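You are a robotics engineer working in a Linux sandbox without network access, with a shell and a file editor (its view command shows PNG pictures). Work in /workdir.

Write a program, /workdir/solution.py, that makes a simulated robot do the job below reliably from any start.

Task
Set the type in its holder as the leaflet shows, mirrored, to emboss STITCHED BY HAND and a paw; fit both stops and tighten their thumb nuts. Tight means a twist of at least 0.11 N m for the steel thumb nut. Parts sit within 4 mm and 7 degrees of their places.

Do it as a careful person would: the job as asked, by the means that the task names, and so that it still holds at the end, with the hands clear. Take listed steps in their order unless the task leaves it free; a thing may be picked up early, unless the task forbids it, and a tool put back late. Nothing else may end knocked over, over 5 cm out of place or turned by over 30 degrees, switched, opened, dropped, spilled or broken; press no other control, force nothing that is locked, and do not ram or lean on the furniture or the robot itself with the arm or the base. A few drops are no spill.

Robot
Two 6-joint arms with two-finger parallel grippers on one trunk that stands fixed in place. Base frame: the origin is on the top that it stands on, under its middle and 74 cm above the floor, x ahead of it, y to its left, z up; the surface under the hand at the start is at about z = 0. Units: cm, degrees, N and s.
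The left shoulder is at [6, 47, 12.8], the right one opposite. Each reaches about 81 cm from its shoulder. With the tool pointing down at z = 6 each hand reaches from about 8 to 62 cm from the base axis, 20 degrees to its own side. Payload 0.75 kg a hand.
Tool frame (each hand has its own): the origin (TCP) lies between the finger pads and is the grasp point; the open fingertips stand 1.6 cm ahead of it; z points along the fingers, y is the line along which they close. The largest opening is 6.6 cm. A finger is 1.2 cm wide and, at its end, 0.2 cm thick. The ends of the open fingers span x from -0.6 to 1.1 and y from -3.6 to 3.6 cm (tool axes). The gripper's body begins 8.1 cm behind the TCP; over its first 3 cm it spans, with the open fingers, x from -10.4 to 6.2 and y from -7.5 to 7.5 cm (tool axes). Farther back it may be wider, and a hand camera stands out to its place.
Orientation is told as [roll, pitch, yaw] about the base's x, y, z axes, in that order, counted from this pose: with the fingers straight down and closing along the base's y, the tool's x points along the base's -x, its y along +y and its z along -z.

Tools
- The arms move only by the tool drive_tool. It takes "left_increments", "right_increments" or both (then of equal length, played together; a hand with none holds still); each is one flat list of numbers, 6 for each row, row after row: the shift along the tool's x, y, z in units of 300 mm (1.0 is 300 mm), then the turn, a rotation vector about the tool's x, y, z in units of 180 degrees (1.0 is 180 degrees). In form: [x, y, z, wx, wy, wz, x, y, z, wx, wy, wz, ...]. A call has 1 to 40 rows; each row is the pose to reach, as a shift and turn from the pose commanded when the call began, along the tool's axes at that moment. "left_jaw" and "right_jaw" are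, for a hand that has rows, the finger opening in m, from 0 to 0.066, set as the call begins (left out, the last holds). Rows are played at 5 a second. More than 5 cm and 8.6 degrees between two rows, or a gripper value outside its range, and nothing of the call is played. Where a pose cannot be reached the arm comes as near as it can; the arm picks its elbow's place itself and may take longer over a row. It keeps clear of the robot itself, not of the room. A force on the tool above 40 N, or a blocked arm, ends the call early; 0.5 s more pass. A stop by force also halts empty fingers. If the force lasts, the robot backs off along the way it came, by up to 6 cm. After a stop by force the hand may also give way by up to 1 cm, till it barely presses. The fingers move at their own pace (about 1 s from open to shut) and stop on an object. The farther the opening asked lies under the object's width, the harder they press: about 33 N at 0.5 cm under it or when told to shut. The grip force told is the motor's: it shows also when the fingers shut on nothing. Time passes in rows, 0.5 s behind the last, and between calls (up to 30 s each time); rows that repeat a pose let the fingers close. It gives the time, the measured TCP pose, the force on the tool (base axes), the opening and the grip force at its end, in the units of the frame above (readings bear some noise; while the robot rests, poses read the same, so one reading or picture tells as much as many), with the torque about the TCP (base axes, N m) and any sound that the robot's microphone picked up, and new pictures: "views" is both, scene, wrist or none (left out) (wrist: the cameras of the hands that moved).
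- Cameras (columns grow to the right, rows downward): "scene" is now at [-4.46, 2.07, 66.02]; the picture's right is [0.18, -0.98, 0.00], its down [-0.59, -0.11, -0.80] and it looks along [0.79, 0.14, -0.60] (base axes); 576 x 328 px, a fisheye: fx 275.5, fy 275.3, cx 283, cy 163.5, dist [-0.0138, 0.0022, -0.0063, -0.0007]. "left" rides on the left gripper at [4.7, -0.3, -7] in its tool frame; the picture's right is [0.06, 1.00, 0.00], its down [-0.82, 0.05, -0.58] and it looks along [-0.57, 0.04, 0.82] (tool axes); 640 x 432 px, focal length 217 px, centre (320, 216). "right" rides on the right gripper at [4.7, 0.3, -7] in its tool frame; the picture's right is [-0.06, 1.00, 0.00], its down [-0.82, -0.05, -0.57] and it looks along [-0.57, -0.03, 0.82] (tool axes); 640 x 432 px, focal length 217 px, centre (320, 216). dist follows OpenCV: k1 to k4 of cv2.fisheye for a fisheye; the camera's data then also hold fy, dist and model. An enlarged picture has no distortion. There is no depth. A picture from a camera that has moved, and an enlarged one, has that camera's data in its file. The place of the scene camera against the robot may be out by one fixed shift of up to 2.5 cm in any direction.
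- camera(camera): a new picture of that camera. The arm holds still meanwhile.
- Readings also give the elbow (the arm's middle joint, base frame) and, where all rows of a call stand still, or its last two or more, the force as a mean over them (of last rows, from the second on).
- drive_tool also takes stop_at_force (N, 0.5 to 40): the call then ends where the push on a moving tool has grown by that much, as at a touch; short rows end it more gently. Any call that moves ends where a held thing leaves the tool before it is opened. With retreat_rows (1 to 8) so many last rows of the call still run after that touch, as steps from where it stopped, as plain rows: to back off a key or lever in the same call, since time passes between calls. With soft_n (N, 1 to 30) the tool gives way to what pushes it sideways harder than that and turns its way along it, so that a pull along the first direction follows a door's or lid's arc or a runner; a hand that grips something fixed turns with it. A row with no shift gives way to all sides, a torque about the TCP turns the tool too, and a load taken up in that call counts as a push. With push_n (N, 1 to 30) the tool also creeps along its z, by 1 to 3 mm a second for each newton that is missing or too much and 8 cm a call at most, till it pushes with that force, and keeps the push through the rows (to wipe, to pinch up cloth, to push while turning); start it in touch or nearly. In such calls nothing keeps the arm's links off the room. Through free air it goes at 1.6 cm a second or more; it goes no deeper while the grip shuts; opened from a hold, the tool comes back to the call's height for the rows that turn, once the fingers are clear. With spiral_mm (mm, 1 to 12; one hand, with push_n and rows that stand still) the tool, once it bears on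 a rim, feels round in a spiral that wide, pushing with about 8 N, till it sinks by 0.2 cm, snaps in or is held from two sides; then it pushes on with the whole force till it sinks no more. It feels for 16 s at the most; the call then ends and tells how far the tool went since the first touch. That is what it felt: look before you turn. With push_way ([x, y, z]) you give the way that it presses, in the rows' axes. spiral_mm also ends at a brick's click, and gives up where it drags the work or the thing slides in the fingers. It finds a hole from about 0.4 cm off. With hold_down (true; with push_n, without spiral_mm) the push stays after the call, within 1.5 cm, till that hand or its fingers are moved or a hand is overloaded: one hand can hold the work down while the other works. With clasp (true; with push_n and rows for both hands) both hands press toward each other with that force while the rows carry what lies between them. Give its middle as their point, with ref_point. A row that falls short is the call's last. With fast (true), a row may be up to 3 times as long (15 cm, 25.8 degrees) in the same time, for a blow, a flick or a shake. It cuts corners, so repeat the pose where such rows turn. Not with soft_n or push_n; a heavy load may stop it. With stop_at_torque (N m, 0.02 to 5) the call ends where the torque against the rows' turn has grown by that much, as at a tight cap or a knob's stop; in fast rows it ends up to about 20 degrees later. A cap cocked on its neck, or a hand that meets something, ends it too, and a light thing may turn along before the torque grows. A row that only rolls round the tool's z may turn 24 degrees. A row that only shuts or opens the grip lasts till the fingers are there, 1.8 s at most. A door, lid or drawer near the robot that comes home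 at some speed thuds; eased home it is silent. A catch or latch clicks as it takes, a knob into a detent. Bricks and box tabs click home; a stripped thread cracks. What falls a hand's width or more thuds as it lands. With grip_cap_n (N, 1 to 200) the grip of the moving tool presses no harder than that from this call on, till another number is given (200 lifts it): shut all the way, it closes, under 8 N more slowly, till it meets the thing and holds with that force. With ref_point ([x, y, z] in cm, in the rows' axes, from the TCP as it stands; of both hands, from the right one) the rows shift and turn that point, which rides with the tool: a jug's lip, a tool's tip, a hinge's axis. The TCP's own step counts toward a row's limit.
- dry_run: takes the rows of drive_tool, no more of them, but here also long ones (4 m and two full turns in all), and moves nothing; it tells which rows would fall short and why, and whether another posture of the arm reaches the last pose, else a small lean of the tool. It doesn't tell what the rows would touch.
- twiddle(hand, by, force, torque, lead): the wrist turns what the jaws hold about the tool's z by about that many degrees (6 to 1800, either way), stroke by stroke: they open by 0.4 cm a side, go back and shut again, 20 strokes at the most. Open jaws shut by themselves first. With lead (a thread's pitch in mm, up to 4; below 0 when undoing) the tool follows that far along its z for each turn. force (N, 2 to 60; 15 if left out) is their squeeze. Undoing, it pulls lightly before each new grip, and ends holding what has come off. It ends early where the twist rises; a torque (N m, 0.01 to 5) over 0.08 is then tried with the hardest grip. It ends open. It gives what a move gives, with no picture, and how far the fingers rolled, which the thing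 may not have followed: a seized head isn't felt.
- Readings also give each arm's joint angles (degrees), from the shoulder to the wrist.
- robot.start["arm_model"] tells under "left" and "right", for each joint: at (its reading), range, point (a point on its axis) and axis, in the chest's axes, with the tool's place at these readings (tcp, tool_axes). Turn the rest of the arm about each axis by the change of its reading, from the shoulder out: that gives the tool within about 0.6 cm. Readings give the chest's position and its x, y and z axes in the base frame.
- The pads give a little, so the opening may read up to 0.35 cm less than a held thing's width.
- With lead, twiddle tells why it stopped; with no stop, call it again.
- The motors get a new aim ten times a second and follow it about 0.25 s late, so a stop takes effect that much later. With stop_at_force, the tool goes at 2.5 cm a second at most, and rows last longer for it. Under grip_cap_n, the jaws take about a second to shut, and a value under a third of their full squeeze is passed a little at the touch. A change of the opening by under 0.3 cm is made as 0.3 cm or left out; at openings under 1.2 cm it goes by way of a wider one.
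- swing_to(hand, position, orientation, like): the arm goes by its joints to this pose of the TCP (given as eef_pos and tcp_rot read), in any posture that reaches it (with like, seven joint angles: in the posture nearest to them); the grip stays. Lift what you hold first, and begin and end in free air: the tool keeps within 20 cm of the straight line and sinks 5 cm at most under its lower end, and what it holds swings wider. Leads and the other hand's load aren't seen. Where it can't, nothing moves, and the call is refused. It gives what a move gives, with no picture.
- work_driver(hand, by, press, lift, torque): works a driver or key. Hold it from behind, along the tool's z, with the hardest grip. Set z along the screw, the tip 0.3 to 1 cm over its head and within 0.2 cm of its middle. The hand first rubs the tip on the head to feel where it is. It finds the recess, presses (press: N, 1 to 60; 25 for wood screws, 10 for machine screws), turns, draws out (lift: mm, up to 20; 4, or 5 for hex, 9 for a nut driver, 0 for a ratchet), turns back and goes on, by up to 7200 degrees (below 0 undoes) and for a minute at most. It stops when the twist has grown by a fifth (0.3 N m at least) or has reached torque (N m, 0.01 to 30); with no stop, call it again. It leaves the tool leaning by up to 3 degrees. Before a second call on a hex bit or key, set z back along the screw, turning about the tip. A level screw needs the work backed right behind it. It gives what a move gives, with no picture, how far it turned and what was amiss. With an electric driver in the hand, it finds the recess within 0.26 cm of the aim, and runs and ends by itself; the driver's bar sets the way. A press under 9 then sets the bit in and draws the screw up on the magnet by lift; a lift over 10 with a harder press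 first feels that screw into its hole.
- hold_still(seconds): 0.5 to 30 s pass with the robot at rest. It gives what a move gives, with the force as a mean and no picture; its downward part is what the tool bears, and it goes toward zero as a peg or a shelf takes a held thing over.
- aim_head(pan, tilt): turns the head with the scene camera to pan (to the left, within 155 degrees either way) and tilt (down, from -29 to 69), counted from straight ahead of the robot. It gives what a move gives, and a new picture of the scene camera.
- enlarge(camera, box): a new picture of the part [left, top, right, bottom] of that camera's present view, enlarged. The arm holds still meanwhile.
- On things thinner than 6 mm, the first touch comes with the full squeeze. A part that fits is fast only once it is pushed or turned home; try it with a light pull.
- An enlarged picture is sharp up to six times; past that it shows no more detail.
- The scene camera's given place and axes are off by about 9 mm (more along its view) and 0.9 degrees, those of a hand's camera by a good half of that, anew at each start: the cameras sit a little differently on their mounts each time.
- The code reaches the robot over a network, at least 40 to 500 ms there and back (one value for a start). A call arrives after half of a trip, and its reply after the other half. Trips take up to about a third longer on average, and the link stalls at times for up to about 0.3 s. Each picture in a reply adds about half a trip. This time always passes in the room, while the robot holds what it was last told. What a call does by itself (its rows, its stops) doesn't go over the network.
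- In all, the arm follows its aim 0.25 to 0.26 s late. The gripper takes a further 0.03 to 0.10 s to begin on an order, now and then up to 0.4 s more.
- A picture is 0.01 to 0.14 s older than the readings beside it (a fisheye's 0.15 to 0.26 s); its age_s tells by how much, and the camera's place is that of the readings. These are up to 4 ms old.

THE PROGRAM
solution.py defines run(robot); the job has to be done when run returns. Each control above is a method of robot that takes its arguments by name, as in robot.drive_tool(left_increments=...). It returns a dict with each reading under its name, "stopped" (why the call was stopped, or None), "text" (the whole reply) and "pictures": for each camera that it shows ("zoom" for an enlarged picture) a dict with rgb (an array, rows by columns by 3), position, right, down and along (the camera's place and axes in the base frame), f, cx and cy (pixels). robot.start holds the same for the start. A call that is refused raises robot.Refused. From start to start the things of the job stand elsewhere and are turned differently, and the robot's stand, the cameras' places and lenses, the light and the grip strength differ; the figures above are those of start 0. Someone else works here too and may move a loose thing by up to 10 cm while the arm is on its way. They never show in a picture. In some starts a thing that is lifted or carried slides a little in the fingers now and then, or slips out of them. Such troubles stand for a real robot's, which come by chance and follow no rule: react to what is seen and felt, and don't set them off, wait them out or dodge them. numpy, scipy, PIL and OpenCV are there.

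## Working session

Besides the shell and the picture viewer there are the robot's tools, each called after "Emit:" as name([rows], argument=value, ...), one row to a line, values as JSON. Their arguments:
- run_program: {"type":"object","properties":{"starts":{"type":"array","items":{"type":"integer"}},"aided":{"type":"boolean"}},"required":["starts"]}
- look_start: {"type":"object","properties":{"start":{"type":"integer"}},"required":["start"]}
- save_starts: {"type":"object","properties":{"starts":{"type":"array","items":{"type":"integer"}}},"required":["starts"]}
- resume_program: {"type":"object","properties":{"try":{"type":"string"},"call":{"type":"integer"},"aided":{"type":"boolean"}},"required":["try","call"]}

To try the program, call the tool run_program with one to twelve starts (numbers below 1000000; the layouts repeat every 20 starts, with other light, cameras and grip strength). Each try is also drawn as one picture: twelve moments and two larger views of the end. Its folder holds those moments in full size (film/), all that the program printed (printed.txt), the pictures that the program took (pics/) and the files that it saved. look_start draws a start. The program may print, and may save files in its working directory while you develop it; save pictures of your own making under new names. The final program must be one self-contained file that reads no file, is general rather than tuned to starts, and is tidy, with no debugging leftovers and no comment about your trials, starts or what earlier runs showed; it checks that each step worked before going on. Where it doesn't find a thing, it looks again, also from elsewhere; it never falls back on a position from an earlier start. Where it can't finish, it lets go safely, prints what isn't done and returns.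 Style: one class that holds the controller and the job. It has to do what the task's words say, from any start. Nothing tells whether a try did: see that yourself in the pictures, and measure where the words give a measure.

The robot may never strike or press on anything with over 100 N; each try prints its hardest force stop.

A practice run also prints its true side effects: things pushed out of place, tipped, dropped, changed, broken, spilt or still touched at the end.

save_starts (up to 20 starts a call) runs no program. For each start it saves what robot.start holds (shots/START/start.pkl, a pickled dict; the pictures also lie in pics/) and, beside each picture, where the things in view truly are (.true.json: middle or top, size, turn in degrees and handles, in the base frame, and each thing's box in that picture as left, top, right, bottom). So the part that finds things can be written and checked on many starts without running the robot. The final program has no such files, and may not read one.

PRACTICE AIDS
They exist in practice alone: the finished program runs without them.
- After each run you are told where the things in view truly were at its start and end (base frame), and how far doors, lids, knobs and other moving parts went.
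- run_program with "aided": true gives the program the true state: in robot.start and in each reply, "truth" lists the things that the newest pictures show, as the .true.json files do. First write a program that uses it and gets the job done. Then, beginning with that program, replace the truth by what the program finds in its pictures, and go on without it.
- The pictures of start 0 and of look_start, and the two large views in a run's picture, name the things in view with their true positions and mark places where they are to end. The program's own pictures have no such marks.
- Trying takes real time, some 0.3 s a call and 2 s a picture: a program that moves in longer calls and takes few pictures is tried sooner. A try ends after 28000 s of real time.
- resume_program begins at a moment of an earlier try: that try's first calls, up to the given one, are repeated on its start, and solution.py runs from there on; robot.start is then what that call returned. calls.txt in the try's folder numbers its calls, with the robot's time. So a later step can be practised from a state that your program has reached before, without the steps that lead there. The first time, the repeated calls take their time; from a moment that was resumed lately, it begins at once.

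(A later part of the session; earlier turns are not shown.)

```bash
cd /workdir; ls; wc -l src/*; ls runs | tail -20
```

```text
dev
pics
runs
shots
solution.py
src
src_bak4
start0
tmp
   14 src/_head.py
  254 src/a_geom.py
   75 src/b2_see.py
  175 src/b3_know.py
   62 src/b4_hold.py
  107 src/b_models.py
  250 src/c_arm.py
   85 src/d_calibrate.py
   89 src/e_survey.py
  102 src/f_plan.py
  320 src/g_handle.py
  147 src/h_job.py
 1680 total
012_start36
012_start37
012_start38
012_start39
013_start19
013_start6
014_start19
015_start0
015_start19
015_start5
015_start6
016_start0
016_start19
016_start2
016_start5
016_start6
016_start7
017_start0
017_start2
017_start7
```

```bash
cd /workdir; cat src/g_handle.py
```

```text
    # ------------------------------------------------------------ going and looking

    def park(self, arm):
        goal = shift(26, 38 * arm.side, 22) @ DOWN
        if distance(self.tool(arm)[:, 3], goal[:, 3]) > 3 or self.tool(arm)[2, 3] < 18:
            self.travel(arm, goal)

    def travel(self, arm, goal, jaw=None):
        """Go to a pose at a safe height, turning clear of the leaflet, the trunk and the other arm."""
        if arm is not self.busy:
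            self.park(self.busy)
            self.busy = arm
        high = [self.above(arm, self.tool(arm)), self.above(arm, goal)]
        inner = [shift(np.clip(end[0, 3], 19, 41) - end[0, 3]) @ end for end in high]
        if np.linalg.norm(untwist(inverse(high[0]) @ high[1])[3:]) < .3:
            inner = []
        path = [self.tool(arm)]
        for step in [high[0], *inner, high[1]]:
            new = all(abs(step - end).max() > .2 for end in (path[-1], goal))
            if new and (step is high[0] or self.posture(arm, step) is not None):
                path.append(step)
        self.move(arm, *path[1:], goal, jaw=jaw)

    def visit(self, point, height):
        """Bring the nearer arm's camera over a point, each time from a slightly different side."""
        arm = self.nearer_arm(point)
        self.travel(arm, self.overlook(arm, point, height, self.random.uniform(-20, 20), 2), 6.6)
        return arm

    def look_round(self, point):
        """Search the surroundings of a point for parts that have fallen or been moved."""
        point = np.r_[point[:2], 1]
        arm = self.visit(point, 27)
        self.leads += self.scan(arm, self.close_up(arm, point, 32), point, 16)

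    def inspect(self, point, known=None):
        """Look at a point and its neighbours from near by; return the part that lies there, or None."""
        arm = self.visit(point, 15)
        self.forget(known)
        part = self.examine(arm, point)
        if part is None and known is not None:
            found = self.refit(arm, known, known.pose)
            known.pose = found.pose
            part = known if found.cover > .6 else None
        if part is not None:
            self.note(part)
        self.scan(arm, self.close_up(arm, point, 22), point, 7)
        if part is not None and part.kind == 'space':
            find_foot(self.close_up(arm, centre(part), 4), part, self.covers(arm, centre(part)))
        elif part is not None and part.kind in PLAIN:
            if known is not None and known.kind in GLYPHS:
                turns = [part.pose @ spun(part.kind, 'x', angle) for angle in range(0, 360, 90)]
                part.pose = max(turns, key=lambda where: where[:3, 2] @ known.pose[:3, 2])
            self.find_face(arm, part)
        return part

    def refit(self, arm, part, guess):
        """Measure anew the pose of a loose part that is known to within some mm."""
        return fit(self.close_up(arm, centre(part), 6), PARTS[part.kind], guess,
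                   spread(.3, .2, 1 if part.rests else 4, 4, guess), self.covers(arm, centre(part)), .6, 60)

    def find_face(self, arm, part):
        """Look at a lying piece of type from its sides until its letter shows."""
        turns = [part.pose @ spun(part.kind, 'x', angle) for angle in (0, 180, 90, 270)]
        turns = [where for where in turns if lean(where) > 35]
        unseen = []
        for where in sorted(turns, key=lambda where: lean(where) > 125):
            yaw = np.degrees(np.arctan2(-where[1, 2], -where[0, 2]))
            hands = [shift(*centre(part)[:2], CRUISE) @ turn('z', yaw + aside) @ shift(-8) @ DOWN
                     for aside in (0, 20, -20)]
            hands = [hand for hand in hands if self.reaches(arm, hand) and self.clearance(hand, 6.6) > 1]
            if lean(where) > 125 or not hands:
                unseen.append(where)
                continue
            self.travel(arm, hands[0])
            letter = read_side(self.close_up(arm, centre(part), 6), where, self.covers(arm, centre(part)))
            if letter is not None:
                part.kind, part.pose, part.score = letter.kind, letter.pose, letter.score
                return
        part.pose = unseen[0] if unseen else part.pose

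    def see_load(self, arm):
        """Measure how the load sits in the fingers."""
        hand, load = self.tool(arm), arm.load
        shape, guess = PARTS[load.kind], hand @ inverse(load.grip)
        if not self.holds(arm):
            raise RuntimeError('the %s has slipped out of the fingers' % load.kind)
        view = self.close_up(arm, carry(guess, shape.middle), shape.size.max() + 2)
        lever = np.kron(np.eye(2), load.grip[:3, :3])
        lever[:3, 3:] = np.cross(carry(load.grip, (.25, 0, TIP)), load.grip[:3, :3].T).T
        for doubt in (1, 3):
            prior = lever @ np.diag([.2 * doubt, .05, .2 * doubt, .02, .06 * doubt, .01]) ** 2 @ lever.T
            found = fit(view, shape, guess, prior, self.in_hand(arm)[:1], .35 * doubt, 40 * doubt)
            if found.cover > .5:
                load.grip = inverse(found.pose) @ hand
                return
        raise RuntimeError('the %s is not to be seen in the fingers' % load.kind)

    def see_holder(self, arm):
        """Measure where the holder is for this arm in its present posture."""
        covers = self.in_hand(arm) + around(self.pieces(), self.holder[:, 3], 12)
        found = fit(self.picture(arm), HOLDER, level(self.holder), spread(.25, .25, .8, 1), covers, .5, 60)
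        if found.cover < .4:
            raise RuntimeError('the holder is not where it was')
        self.holder = found.pose

    def see_fitted(self, arm, place):
        """Measure how a part sits in the holder: its offset from its place, or None if it is not seen."""
        self.see_holder(arm)
        shape, guess, prior = PARTS[place.kind], place.pose, spread(.2, .1, 1.5, 2)
        if place.kind == 'nut':
            guess, prior = shift(z=(place.found - guess)[2, 3]) @ guess, spread(.04, .3, 1, 1)
        point = carry(self.holder @ guess, shape.middle)
        found = fit(self.close_up(arm, point, shape.size.max() + 3), shape, self.holder @ guess, prior,
                    self.covers(arm, point), .5, 60)
        if found.cover < .45:
            return None
        place.found = inverse(self.holder) @ found.pose
        return inverse(place.pose) @ place.found

    # ------------------------------------------------------------ handling

    @staticmethod
    def holds(arm):
        return arm.load is not None and arm.gap > girth(arm.load.kind, arm.load.grip) - .55

    def fetch(self, part, plan):
        """Take a part, aiming anew from just above it, and see how it sits in the fingers."""
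        arm = plan.arm
        self.travel(arm, shift(z=3.2) @ plan.pose @ plan.grip, max(plan.opening, 4.2))
        found = self.refit(arm, part, plan.pose)
        self.forget(part)
        if found.cover < .45:
            raise RuntimeError('the %s is not where it was' % part.kind)
        hand = (level(found.pose, found.pose[2, 3]) if lean(plan.pose) < 4 else found.pose) @ plan.grip
        self.move(arm, shift(z=2.4) @ hand, jaw=plan.opening)
        self.move(arm, hand, pace=1.2)
        if np.linalg.norm((self.tool(arm) - hand)[:3, 3]) > .15:
            self.move(arm, hand, touching=(self.tool(arm) - hand)[2, 3] > .5)
        if (self.tool(arm) - hand)[2, 3] > .5:
            raise RuntimeError('the fingers do not get down round the %s' % part.kind)
        self.set_jaw(arm, 0)
        if not -.55 < arm.gap - girth(part.kind, plan.grip) < .3:
            raise RuntimeError('the fingers did not close on the %s' % part.kind)
        arm.load = Record(kind=part.kind, grip=plan.grip, origin=hand)
        self.move(arm, self.above(arm, hand), pace=2.5)
        self.see_load(arm)

    def let_go(self, arm):
        """Open the fingers a little and rise; return the pose in which the load was left."""
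        hand = self.tool(arm)
        load, arm.load = arm.load, None
        self.set_jaw(arm, arm.gap + .9)
        self.move(arm, self.above(arm, hand), pace=2)
        return hand @ inverse(load.grip)

    def set_aside(self, arm, goal):
        """Set the load down on the bench."""
        kind = arm.load.kind
        self.travel(arm, shift(z=2.5) @ goal @ arm.load.grip)
        self.see_load(arm)
        self.move(arm, shift(z=.8) @ goal @ arm.load.grip, pace=1.5)
        self.move(arm, goal @ arm.load.grip, pace=.5, touching=True)
        self.note(Record(kind=kind, pose=self.let_go(arm), rests=True, score=1.))

    def put_back(self, arm):
        """Return the load to where it was taken."""
        origin = arm.load.origin
        self.travel(arm, shift(z=1.2) @ origin)
        self.move(arm, shift(z=.1) @ origin, pace=.5, touching=True)
        self.let_go(arm)

    def over(self, arm, place, *offset):
        """The pose of the hand that holds the load at this offset from its place."""
        return self.holder @ place.pose @ shift(*offset) @ arm.load.grip

    def gauge(self, arm, place):
        """Measure the load and the holder; return how far the load is from its place."""
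        self.see_load(arm)
        self.see_holder(arm)
        return (inverse(self.holder @ place.pose) @ self.tool(arm) @ inverse(arm.load.grip))[:3, 3]

    def insert(self, arm, place, aside, rim, stages):
        """Line the load up over a rim and lower it in, anew for as long as it catches.

        Each stage is a height to aim for and a height that the load has to get below.
        """
        def sinks(aim, limit):
            self.move(arm, self.over(arm, place, x, y, aim), pace=.35, touching=True)
            return self.gauge(arm, place)[2] < limit

        play = .25 if place.kind in WIDTHS else .06
        for attempt in range(6):
            x, y = self.random.normal((aside, 0), .02 * attempt)
            self.travel(arm, self.over(arm, place, x, y, rim + 2.8))
            for step, height in enumerate((1.8, .5, .5, .5, .5)):
                miss = self.gauge(arm, place) - (x, y, 0)
                if step > 1 and abs(miss[0]) < play and abs(miss[1]) < .06:
                    break
                self.move(arm, self.over(arm, place, x, y, rim + height), pace=1.2)
            if all(sinks(*stage) for stage in stages):
                return
        raise RuntimeError('the %s does not go into its place' % place.kind)

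    def set_type(self, arm, place):
        """Lower a piece of type into its channel and slide it up to its neighbour."""
        self.insert(arm, place, -.45, RAIL_TOP - BED, [(.03, .38)])
        for beyond in (.08, .2, .35, .5):
            self.move(arm, self.over(arm, place, beyond, 0, .03), pace=.2, touching=True)
            if self.gauge(arm, place)[0] > -.12:
                break
        self.leave(arm, place)

    def set_stop(self, arm, place):
        """Thread a stop on its stud."""
        self.insert(arm, place, -.02, STUD_TOP - BED, [(1.35, 1.65), (.03, .4)])
        self.leave(arm, place)

    def leave(self, arm, place):
        """Let go of a part in its place and check that it stays there."""
        self.let_go(arm)
        place.found = place.pose
        if not self.seated(arm, place, .25):
            self.reopen(place)
            raise RuntimeError('the %s does not sit in its place' % place.kind)
        place.found, place.done = place.pose, True

    def seated(self, arm, place, gap):
        """Whether a part is seen in its place, with no more than this gap to its neighbour."""
        offset = self.see_fitted(arm, place)
        return (offset is not None and offset[0, 3] > -gap and abs(offset[:3, 3]).max() < .4
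                and lean(offset) < 6 and (place.kind == 'nut' or abs(heading(offset)) < 6))

    def reopen(self, place):
        """Count a part in the holder as loose again, and those that follow it in its row."""
        for other in self.places:
            x, y = (other.pose - place.pose)[:2, 3]
            if other.found is not None and x <= 0 and y == 0:
                self.parts.append(Record(kind=other.kind, pose=self.holder @ other.found, rests=True, score=1.))
                other.found, other.done = None, False

    def set_nut(self, arm, place):
        """Put a nut on its stud and give it a first turn."""
        grips = [twin @ arm.load.grip for twin in twins('nut')]
        postures = [self.posture(arm, self.holder @ place.pose @ grip, .8) for grip in grips]
        arm.load.grip = grips[np.argmin([np.inf if q is None else arm.sense * q[5] for q in postures])]
        self.insert(arm, place, 0, STUD_TOP - BED - STOP_TOP, [(.5, .85)])
        self.roll(arm, 340, 16)
        if arm.stopped:
            raise RuntimeError(arm.stopped)
        place.found = inverse(self.holder) @ self.let_go(arm)

    def tighten(self, place):
        """Turn a started nut down stroke by stroke, until the wrist reads a twist well over TIGHT."""
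        point = carry(self.holder, place.pose[:3, 3])
        arm = self.nearer_arm(point)
        if arm is not self.busy or distance(self.tool(arm)[:, 3], point) > 1:
            self.travel(arm, raised(shift(*point) @ DOWN), 3.2)
        for _ in range(14):
            self.roll(arm, -340, 23)
            offset = self.see_fitted(arm, place)
            if offset is None:
                raise RuntimeError('the nut is not to be seen on its stud')
            height = max(offset[2, 3], 0)
            hand = (shift(*carry(self.holder @ place.pose, (0, 0, height + .35 + TIP)))
                    @ level(pose(self.tool(arm)[:3, :3]) @ DOWN) @ DOWN)
            self.move(arm, shift(z=1.5) @ hand, hand, pace=1.2, jaw=3.2)
            self.slacken(arm)
            self.set_jaw(arm, 0)
            if not 1.5 < arm.gap < 2.3:
                raise RuntimeError('the fingers did not close on the nut')
            self.roll(arm, 340, 23 if height > .3 else 7, stop_at_torque=.15)
            halted = arm.stopped
            for _ in range(10 if halted or arm.twist > .15 else 0):
                if arm.twist < 2.5 * TIGHT and arm.gap > 1.5:
                    self.roll(arm, 2, 1)
            place.done = arm.twist >= 2 * TIGHT and height < .3
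            self.play(arm, [arm.aim], 3.2)
            if place.done or halted:
                self.regain(arm)
            if place.done:
                return
        raise RuntimeError('the nut does not get tight')

    def workable(self, holder, spare):
        """Whether the arms reach all open places with this much to spare, and have room to turn the nuts."""
        def within(place):
            wrists = [carry(raised(holder @ place.pose @ grip), (0, 0, -WRIST))
                      for grip in setting_grips(place.kind)[:1]]
            return min(np.linalg.norm(wrist - arm.points[1]) for wrist in wrists for arm in self.arms)

        sweep = np.vstack([carry(holder, ring(STUD, y, 13, 11.5)) for y, _ in ROWS])
        return depth(*self.furniture[0], sweep) > 0 and all(
            within(place) < STRETCH - spare for place in self.places if not place.done)

    def draw_holder(self):
        """Draw the holder a little nearer by its middle rail."""
        others = self.furniture + [(PARTS[part.kind], part.pose) for part in self.parts]
        steps = sorted(product(np.arange(-6, 6.1, .5), np.arange(-6, 6.1, .5), (0, 8, -8)),
                       key=lambda step: np.hypot(*step[:2]) + abs(step[2]) / 8)
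        goals = (shift(x, y) @ level(self.holder) @ turn('z', yaw) for x, y, yaw in steps)
        goal = next((goal for goal in goals if self.workable(goal, 1.5) and all(
            separation(HOLDER, goal, *other) > .4 for other in around(others, goal[:, 3], 11))), None)
        grips = [shift(x, 0, BED + .25 + TIP) @ turn('z', yaw) @ DOWN
                 for x in (0, 2, -2, 4, 6, -3.8) for yaw in (0, 180)]
        for grip, arm in product(grips, self.arms) if goal is not None else ():
            if (self.reaches(arm, self.holder @ grip) and self.reaches(arm, goal @ grip)
                    and self.clearance(self.holder @ grip, 3.4) > .1):
                self.travel(arm, raised(self.holder @ grip), 3.6)
                self.see_holder(arm)
                self.move(arm, self.holder @ grip, pace=1.2)
                self.set_jaw(arm, 0)
                self.move(arm, goal @ grip, pace=.4, touching=True)
                self.holder = level(self.tool(arm) @ inverse(grip))
                self.slacken(arm)
                self.set_jaw(arm, 3.4)
                self.move(arm, self.above(arm, self.tool(arm)), pace=2)
                self.spot_holder(arm)
                return
```

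```bash
cd /workdir; cat src/_head.py src/c_arm.py src/h_job.py
```

```text
"""Set STITCHED / BY HAND and a paw in the type holder, fit both stops and tighten their nuts.

Lengths are in cm and angles in degrees. A pose is a 4 x 4 matrix. A part's own frame has its
origin on its foot and z up; set in the holder, its x points to the end wall and y up the letters.
"""
from functools import lru_cache
from itertools import product
from types import SimpleNamespace as Record

import cv2
import numpy as np
from scipy.optimize import least_squares
from scipy.spatial import ConvexHull
from scipy.spatial.transform import Rotation


JOINTS = [0, 1, 3, 4, 5, 6]
CRUISE, WRIST, STRETCH, TIGHT = 7.5, 20, 60.45, .11
STATIONS = ((30.5, 38), (43, 38), (42, 16), (30.5, 16))
FURTHER_STATIONS = ((17, 10), (19, 28), (32, 47), (45, 45), (45, 27), (33, 27), (39, 6), (28, 6))


def raised(hand):
    """A pose of the hand lifted to where a load passes over all the parts."""
    return shift(z=max(CRUISE - hand[2, 3], 0)) @ hand


class Typesetter:
    """The controller of both arms, what their cameras have seen, and the job."""

    def __init__(self, robot):
        self.robot = robot
        self.arms = [self.make_arm('left', 1), self.make_arm('right', -1)]
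        self.take(robot.start)
        self.busy = self.arms[0]
        self.holder, self.places, self.ready = None, layout(), False
        self.sightings, self.furniture, self.parts, self.leads = [], [], [], []
        self.random = np.random.default_rng(0)

    # ------------------------------------------------------------ kinematics

    def make_arm(self, name, side):
        start = self.robot.start
        spec, picture = start['arm_model'][name], start['pictures'][name]
        chest = np.array(start['chest position'])
        axes = np.array(spec['axis'])[JOINTS]
        camera = Rotation.from_matrix(np.c_[picture['right'], picture['down'], picture['along']])
        return Record(
            name=name, side=side, rest=np.array(spec['at'])[JOINTS],
            limits=np.array(spec['range'])[JOINTS].T,
            points=np.array(spec['point'])[JOINTS] + chest,
            axes=axes / np.linalg.norm(axes, axis=1)[:, None],
            tool=pose(Rotation.from_matrix(np.transpose(spec['tool_axes'])).as_matrix(),
                      spec['tcp'] + chest),
            lens=Record(f=picture['f'], centre=np.array([picture['cx'], picture['cy']]),
                        size=np.array(picture['rgb'].shape[1::-1])),
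            mount=inverse(self.read_pose(start, name)) @ pose(camera.as_matrix(), picture['position']),
            sense=np.sign(axes[5] @ spec['tool_axes'][2]),
            zero=np.zeros(6), way=np.ones(6), bias=np.zeros(6), slack=np.ones(6),
            cast=np.zeros(2), aim=None, jaw=6.6, load=None)

    @staticmethod
    def read_pose(reply, name):
        rot = Rotation.from_euler('xyz', reply[name + '_tcp_rot'], degrees=True).as_matrix()
        return pose(rot, reply[name + '_eef_pos']) @ DOWN

    @staticmethod
    def forward(arm, angles):
        """The tool's pose at these joint angles, and its motion for a degree of each joint."""
        chain, axes, points = np.eye(4), [], []
        for axis, point, angle in zip(arm.axes, arm.points, np.radians(angles - arm.rest)):
            axes.append(chain[:3, :3] @ axis)
            points.append(carry(chain, point))
            rot = cv2.Rodrigues(axis * angle)[0]
            chain = chain @ pose(rot, point - rot @ point)
        tool = chain @ arm.tool
        return tool, np.radians(np.c_[np.cross(axes, tool[:3, 3] - points), axes].T)

    def solve(self, arm, goal, angles):
        """Joint angles near the given ones that bring the tool to the goal, or None."""
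        for _ in range(25):
            tool, motion = self.forward(arm, angles)
            miss = np.r_[goal[:3, 3] - tool[:3, 3], untwist(goal @ inverse(tool))[3:]]
            if np.abs(miss).max() < 2e-4:
                return angles
            step = np.linalg.lstsq(motion, miss, rcond=1e-9)[0]
            angles = angles + step * min(1, 20 / np.abs(step).max())
        return None

    def posture(self, arm, goal, margin=0.):
        """The elbow-up joint angles for a pose, or None; a margin of 1 keeps well inside the arm's range."""
        wrist = carry(goal, (0, 0, -WRIST)) - arm.points[1]
        if not 14 + margin < np.linalg.norm(wrist) < STRETCH - .6 * margin:
            return None
        waist = -arm.side * np.degrees(np.arctan2(wrist[1], wrist[0]))
        roll = waist + arm.side * heading(goal @ DOWN)
        angles = self.solve(arm, goal, np.array([waist, 10, 90, 0, 80, roll]))
        if angles is None:
            return None
        angles[5] = (angles[5] - arm.zero[5] + 180) % 360 - 180 + arm.zero[5]
        room = np.minimum(angles - arm.zero - arm.limits[0], arm.limits[1] - angles + arm.zero)
        return angles if min(*room, angles[4] - 7) > 1 + 7 * margin else None

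    @staticmethod
    def above(arm, hand):
        """The raised pose of a hand, drawn in as far as the arm's length needs."""
        wrist = carry(raised(hand), (0, 0, -WRIST)) - arm.points[1]
        share = np.sqrt(max((STRETCH - .1) ** 2 - wrist[2] ** 2, 0)) / np.hypot(*wrist[:2])
        return shift(*wrist[:2] * min(share - 1, 0)) @ raised(hand)

    def nearer_arm(self, point):
        return min(self.arms, key=lambda arm: distance(arm.points[1], point))

    def take(self, reply):
        """Note where a reply says that the arms are."""
        for arm in self.arms:
            rounded = np.array(reply[arm.name + '_joint angles'])[JOINTS]
            exact = self.solve(arm, self.read_pose(reply, arm.name), rounded)
            arm.read = exact if exact is not None and np.abs(exact - rounded).max() < .5 else rounded
            arm.gap = reply[arm.name + '_finger_gap']
            arm.twist = -self.read_pose(reply, arm.name)[:3, 2] @ reply[arm.name + '_wrist_torque']
        return reply

    def tool(self, arm):
        return self.forward(arm, arm.read + arm.zero)[0]

    # ------------------------------------------------------------ motion

    def lag(self, arm, angles):
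        """How far each joint rests from its command: sag under gravity, and friction's dead band."""
        tool = self.forward(arm, angles)[0]
        out = np.linalg.norm((carry(tool, (0, 0, -15)) - arm.points[1])[:2])
        sag = np.array([0, .029 * out, .3, 0, 0, 0])
        band = np.array([.18, .3 + .018 * out, .48, .2, .32, .2])
        return sag + arm.bias - arm.way * band * arm.slack

    def swing(self, arm, angles):
        """Go through free air by an absolute command, after which the commanded pose is known."""
        aim = angles - arm.zero
        goal = self.forward(arm, aim)[0] @ DOWN
        self.take(self.robot.swing_to(
            hand=arm.name, position=goal[:3, 3].tolist(), like=np.insert(aim, 2, 0).tolist(),
            orientation=Rotation.from_matrix(goal[:3, :3]).as_euler('xyz', degrees=True).tolist()))
        arm.aim, arm.bias = aim, np.zeros(6)

    def line(self, arm, angles, goal, pace):
        """Joint angles, row by row, that ease the tool along a straight line to the goal."""
        end = self.posture(arm, goal)
        if end is None:
            raise RuntimeError('a pose is out of reach')
        start = self.forward(arm, angles)[0]
        length = max(np.linalg.norm(goal[:3, 3] - start[:3, 3]) / pace,
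                     np.abs(end - angles).max() / (2 * pace + 2))
        count = int(np.ceil(length + min(length, 1)))
        steps = np.minimum(np.minimum(np.arange(count) + 1, count - np.arange(count)), 2)
        path = []
        for part in np.cumsum(steps)[:-1] / steps.sum():
            guess = angles + part * (end - angles)
            between = self.forward(arm, guess)[0]
            between[:3, 3] = start[:3, 3] + part * (goal[:3, 3] - start[:3, 3])
            exact = self.solve(arm, between, guess)
            path.append(guess if exact is None else exact)
        return path + [end]

    def move(self, arm, *goals, pace=3.8, jaw=None, touching=False):
        """Lead the tool through these poses, commanding each joint across its dead band."""
        first = last = arm.read + arm.zero
        path = [first]
        for goal in goals:
            path += self.line(arm, path[-1], goal, pace)
        aims = [arm.aim]
        for angles in path[1:]:
            turning = np.abs(angles - last) > .04
            arm.way = np.where(turning, np.sign(angles - last), arm.way)
            last = np.where(turning, angles, last)
            aim = angles - arm.zero - self.lag(arm, angles)
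            row = untwist(inverse(self.forward(arm, aims[-1])[0]) @ self.forward(arm, aim)[0])
            pieces = int(max(np.linalg.norm(row[:3]) / 4.8, np.linalg.norm(row[3:]) / .145)) + 1
            aims += list(np.linspace(aims[-1], aim, pieces + 1)[1:])
        self.play(arm, aims[1:], jaw)
        if arm.stopped:
            raise RuntimeError(arm.stopped)
        if not touching:
            miss = np.clip(arm.read + arm.zero - path[-1], -.6, .6) * (np.abs(path[-1] - first) > .25)
            arm.bias += .5 * miss
            arm.slack = np.clip(arm.slack - .1 * miss * arm.way, .6, 1.5)

    def play(self, arm, aims, jaw=None, **options):
        """Send joint commands as rows of the tool; after a stop the command is only roughly known."""
        if jaw is not None:
            arm.jaw = jaw
        for k in range(0, len(aims), 40):
            origin = inverse(self.forward(arm, arm.aim)[0])
            rows = [untwist(origin @ self.forward(arm, aim)[0]) / np.repeat([30, np.pi], 3)
                    for aim in aims[k:k + 40]]
            arm.stopped = self.take(self.robot.drive_tool(**options, **{
                arm.name + '_increments': np.ravel(rows).tolist(), arm.name + '_jaw': arm.jaw / 100}))['stopped']
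            arm.aim = arm.read.copy() if arm.stopped else aims[k:k + 40][-1]
            if arm.stopped:
                return

    def set_jaw(self, arm, opening):
        self.play(arm, [arm.aim], opening)
        if arm.stopped:
            raise RuntimeError(arm.stopped)

    # ------------------------------------------------------------ pictures

    def camera(self, arm):
        return self.tool(arm) @ arm.mount

    def picture(self, arm, middle=None, zoom=1.):
        """A picture of the hand's camera, enlarged round a pixel if one is given."""
        if middle is None or zoom < 1.15:
            taken = self.robot.camera(camera=arm.name)['pictures'][arm.name]
        else:
            half = arm.lens.size / 2 / min(zoom, 6)
            middle = np.clip(middle, half, arm.lens.size - half)
            taken = self.robot.enlarge(
                camera=arm.name, box=[int(round(v)) for v in (*(middle - half), *(middle + half))])
            taken = taken['pictures']['zoom']
        return Record(rgb=taken['rgb'], f=taken['f'], centre=np.array([taken['cx'], taken['cy']]),
                      camera=self.camera(arm), cast=arm.cast, blurred={})

    def close_up(self, arm, point, span):
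        """A picture that shows about `span` cm round a point."""
        local = carry(inverse(self.camera(arm)), point)
        pixels = span * arm.lens.f * np.linalg.norm(local) / local[2] ** 2
        return self.picture(arm, project(arm.lens, local), arm.lens.size[1] / pixels)

    def overlook(self, arm, point, height, yaw=0., back=0.):
        """A reachable tool pose whose camera sees the point from this height, clear of the fingers."""
        inward = (arm.points[1] - point) * [1, 1, 0]
        inward /= np.linalg.norm(inward)
        for extra, aside in product((*range(0, 30, 3), -5, -10), (0, 60, -60)):
            eye = point + [0, 0, height] + (back + extra) * inward
            hand = turn('z', yaw + aside) @ DOWN
            ray, want = hand[:3, :3] @ [-.17, 0, .985], (point - eye) / np.linalg.norm(point - eye)
            hand = twist(np.r_[0, 0, 0, np.cross(ray, want)]) @ hand
            hand[:3, 3] = eye - hand[:3, :3] @ arm.mount[:3, 3]
            if self.posture(arm, hand, .5) is not None and self.clearance(hand, 6.6) > 1:
                return hand
        raise RuntimeError('there is no way to look at %s' % np.round(point))

    def roll(self, arm, degrees, pace, **options):
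        """Turn the hand clockwise about its own axis, as far as the wrist allows."""
        end = np.r_[arm.aim[:5], np.clip(arm.aim[5] + arm.sense * degrees, -168, 168)]
        count = int(abs(end - arm.aim)[5] / pace) + 1
        self.play(arm, list(np.linspace(arm.aim, end, count + 1)[1:]), **options)

    def slacken(self, arm):
        """Command the middle of each joint's dead band, so that the hand neither pushes nor pulls."""
        arm.way = np.zeros(6)
        self.play(arm, [arm.read - self.lag(arm, arm.read + arm.zero)])

    def regain(self, arm):
        """Rise from wherever a stop has left the hand, and command it absolutely again."""
        for _ in range(3):
            try:
                self.move(arm, self.above(arm, shift(z=.5) @ self.tool(arm)), pace=2, touching=True)
                break
            except RuntimeError:
                continue
        self.swing(arm, arm.read + arm.zero - self.lag(arm, arm.read + arm.zero))

    # ------------------------------------------------------------ the job

    def prepare(self):
        """Calibrate both arms, and find the holder, the furniture and the parts."""
        for arm in self.arms:
            self.swing(arm, self.posture(arm, shift(26, 38 * arm.side, 22) @ DOWN))
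        for arm in self.arms:
            self.travel(arm, shift(*self.random.normal((12, 20 * arm.side), .5), 13) @ DOWN)
            self.calibrate_mount(arm)
            self.spot_holder(arm)
            self.map_furniture([self.picture(arm)])
            self.calibrate_joints(arm)
        self.map_furniture([self.picture(arm, (320, 0), 2.3) for arm in self.stations(STATIONS)])
        self.survey(STATIONS)
        self.ready = True

    def stations(self, points):
        """Take each arm in turn to these points on its side of the bench."""
        for arm in sorted(self.arms, key=lambda arm: arm is not self.busy):
            for x, y in points:
                hand = shift(x, y * arm.side, 23) @ DOWN
                if self.posture(arm, hand, .5) is not None:
                    self.travel(arm, hand, 6.6)
                    yield arm

    def survey(self, points):
        for arm in self.stations(points):
            self.leads += self.scan(arm, self.picture(arm, (320, 0), 2.3))

    def seek(self, place):
        """Look for a missing part: near by at whatever was not made out, then over the whole bench."""
        self.leads = [point for point in self.leads
                      if all(distance(point, centre(part)) > 1.5 or part.score < .8 for part in self.parts)]
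        if self.leads:
            self.inspect(self.leads.pop())
            return
        for part in self.parts:
            part.score = min(part.score, .7)
        self.survey(self.random.normal(FURTHER_STATIONS, 1))
        if not any(part.kind == place.kind for part in self.parts):
            self.leads += [centre(part) for part in self.parts if part.score < .8]
            raise RuntimeError('the %s is not in sight' % place.kind)

    def advance(self, place):
        """Do the next thing that brings the right part nearer to a place."""
        if place.found is not None:
            return self.tighten(place)
        into = inverse(self.holder)
        strays = [part for part in self.parts if depth(HOLDER, self.holder, [(*centre(part)[:2], .4)]) < 0]
        fitting = [part for part in self.parts if part.kind == place.kind]
        unread = [part for part in self.parts if part.kind in PLAIN and place.kind in WIDTHS]
        queue = (sorted(strays, key=lambda part: carry(into, centre(part))[0])
                 + sorted(fitting or unread, key=lambda part: lean(part.pose) / 90 - part.score))
        if not queue:
            return self.seek(place)
        part = self.inspect(centre(queue[0]), queue[0])
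        if part is None:
            return self.look_round(centre(queue[0]))
        if not strays and part.kind != place.kind and lean(part.pose) < 45:
            return None
        plan = self.plan(part, place if len(strays) < 2 else self.places[-1])
        self.fetch(part, plan)
        if plan.goal is not None:
            return self.set_aside(plan.arm, plan.goal)
        return {'stop': self.set_stop, 'nut': self.set_nut}.get(place.kind, self.set_type)(plan.arm, place)

    def review(self):
        """Look at the filled places again; return those that are not right even at a second look."""
        wrong = []
        for place in [place for place in self.places if place.found is not None]:
            point, kept = carry(self.holder @ place.pose, PARTS[place.kind].middle), place.found
            for again in range(3):
                if again or distance(self.camera(self.busy)[:, 3], point) > 6:
                    self.visit(point, 15)
                if self.seated(self.busy, place, .4) or not place.done and place.found is not kept:
                    place.found = place.pose if place.done else place.found
                    break
            else:
                wrong.append(place)
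        return wrong

    def free_hand(self):
        """Get the working arm clear, and rid of its load; return the points where a part may now lie."""
        arm = self.busy
        points = [carry(self.tool(arm), (0, 0, TIP))]
        if not self.holds(arm):
            arm.load = None
            self.play(arm, [arm.aim], min(max(arm.gap + 1, 3.2), 6.6))
        self.regain(arm)
        if arm.load:
            points = [carry(arm.load.origin, (0, 0, TIP))]
            self.put_back(arm)
        return points

    def recover(self):
        """After a setback, look again at the holder, at what is in it and at the scene of the trouble."""
        points = self.free_hand()
        self.spot_holder(self.busy)
        for point in points:
            self.look_round(point)
        self.mend()

    def mend(self):
        """Reopen the places that are not right, as far as no nut holds their row shut."""
        for place in self.review():
            nut = next(other for other in self.places[-2:] if other.pose[1, 3] == place.pose[1, 3])
            if place is nut and not nut.done:
                nut.found = None
            elif nut.found is None and place.found is not None:
                self.reopen(place)

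    def work(self):
        """Fill the places in their order, starting over from what is seen after each setback."""
        setbacks, shaken, checked = 0, False, False
        for _ in range(150):
            place = next((place for place in self.places if not place.done), None)
            if place is None or setbacks > 14:
                return
            try:
                if not self.ready:
                    self.prepare()
                elif shaken:
                    self.recover()
                elif place.kind == 'stop' and not checked:
                    self.mend()
                    checked = True
                else:
                    for _ in range(3):
                        if not self.workable(self.holder, .9):
                            self.draw_holder()
                    self.advance(place)
                shaken = False
            except (RuntimeError, self.robot.Refused) as setback:
                print('Setback:', setback)
                setbacks, shaken = setbacks + 1, True

    def run(self):
        self.work()
        wrong = []
        for step in (self.free_hand, lambda: wrong.extend(self.review()), lambda: self.park(self.busy)):
            try:
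                step()
            except (RuntimeError, self.robot.Refused) as setback:
                print('Setback:', setback)
        undone = [place.kind for place in self.places if not place.done or any(place is other for other in wrong)]
        print('Not done: ' + ', '.join(undone) if undone else 'The type is set and both nuts are tight.')
```

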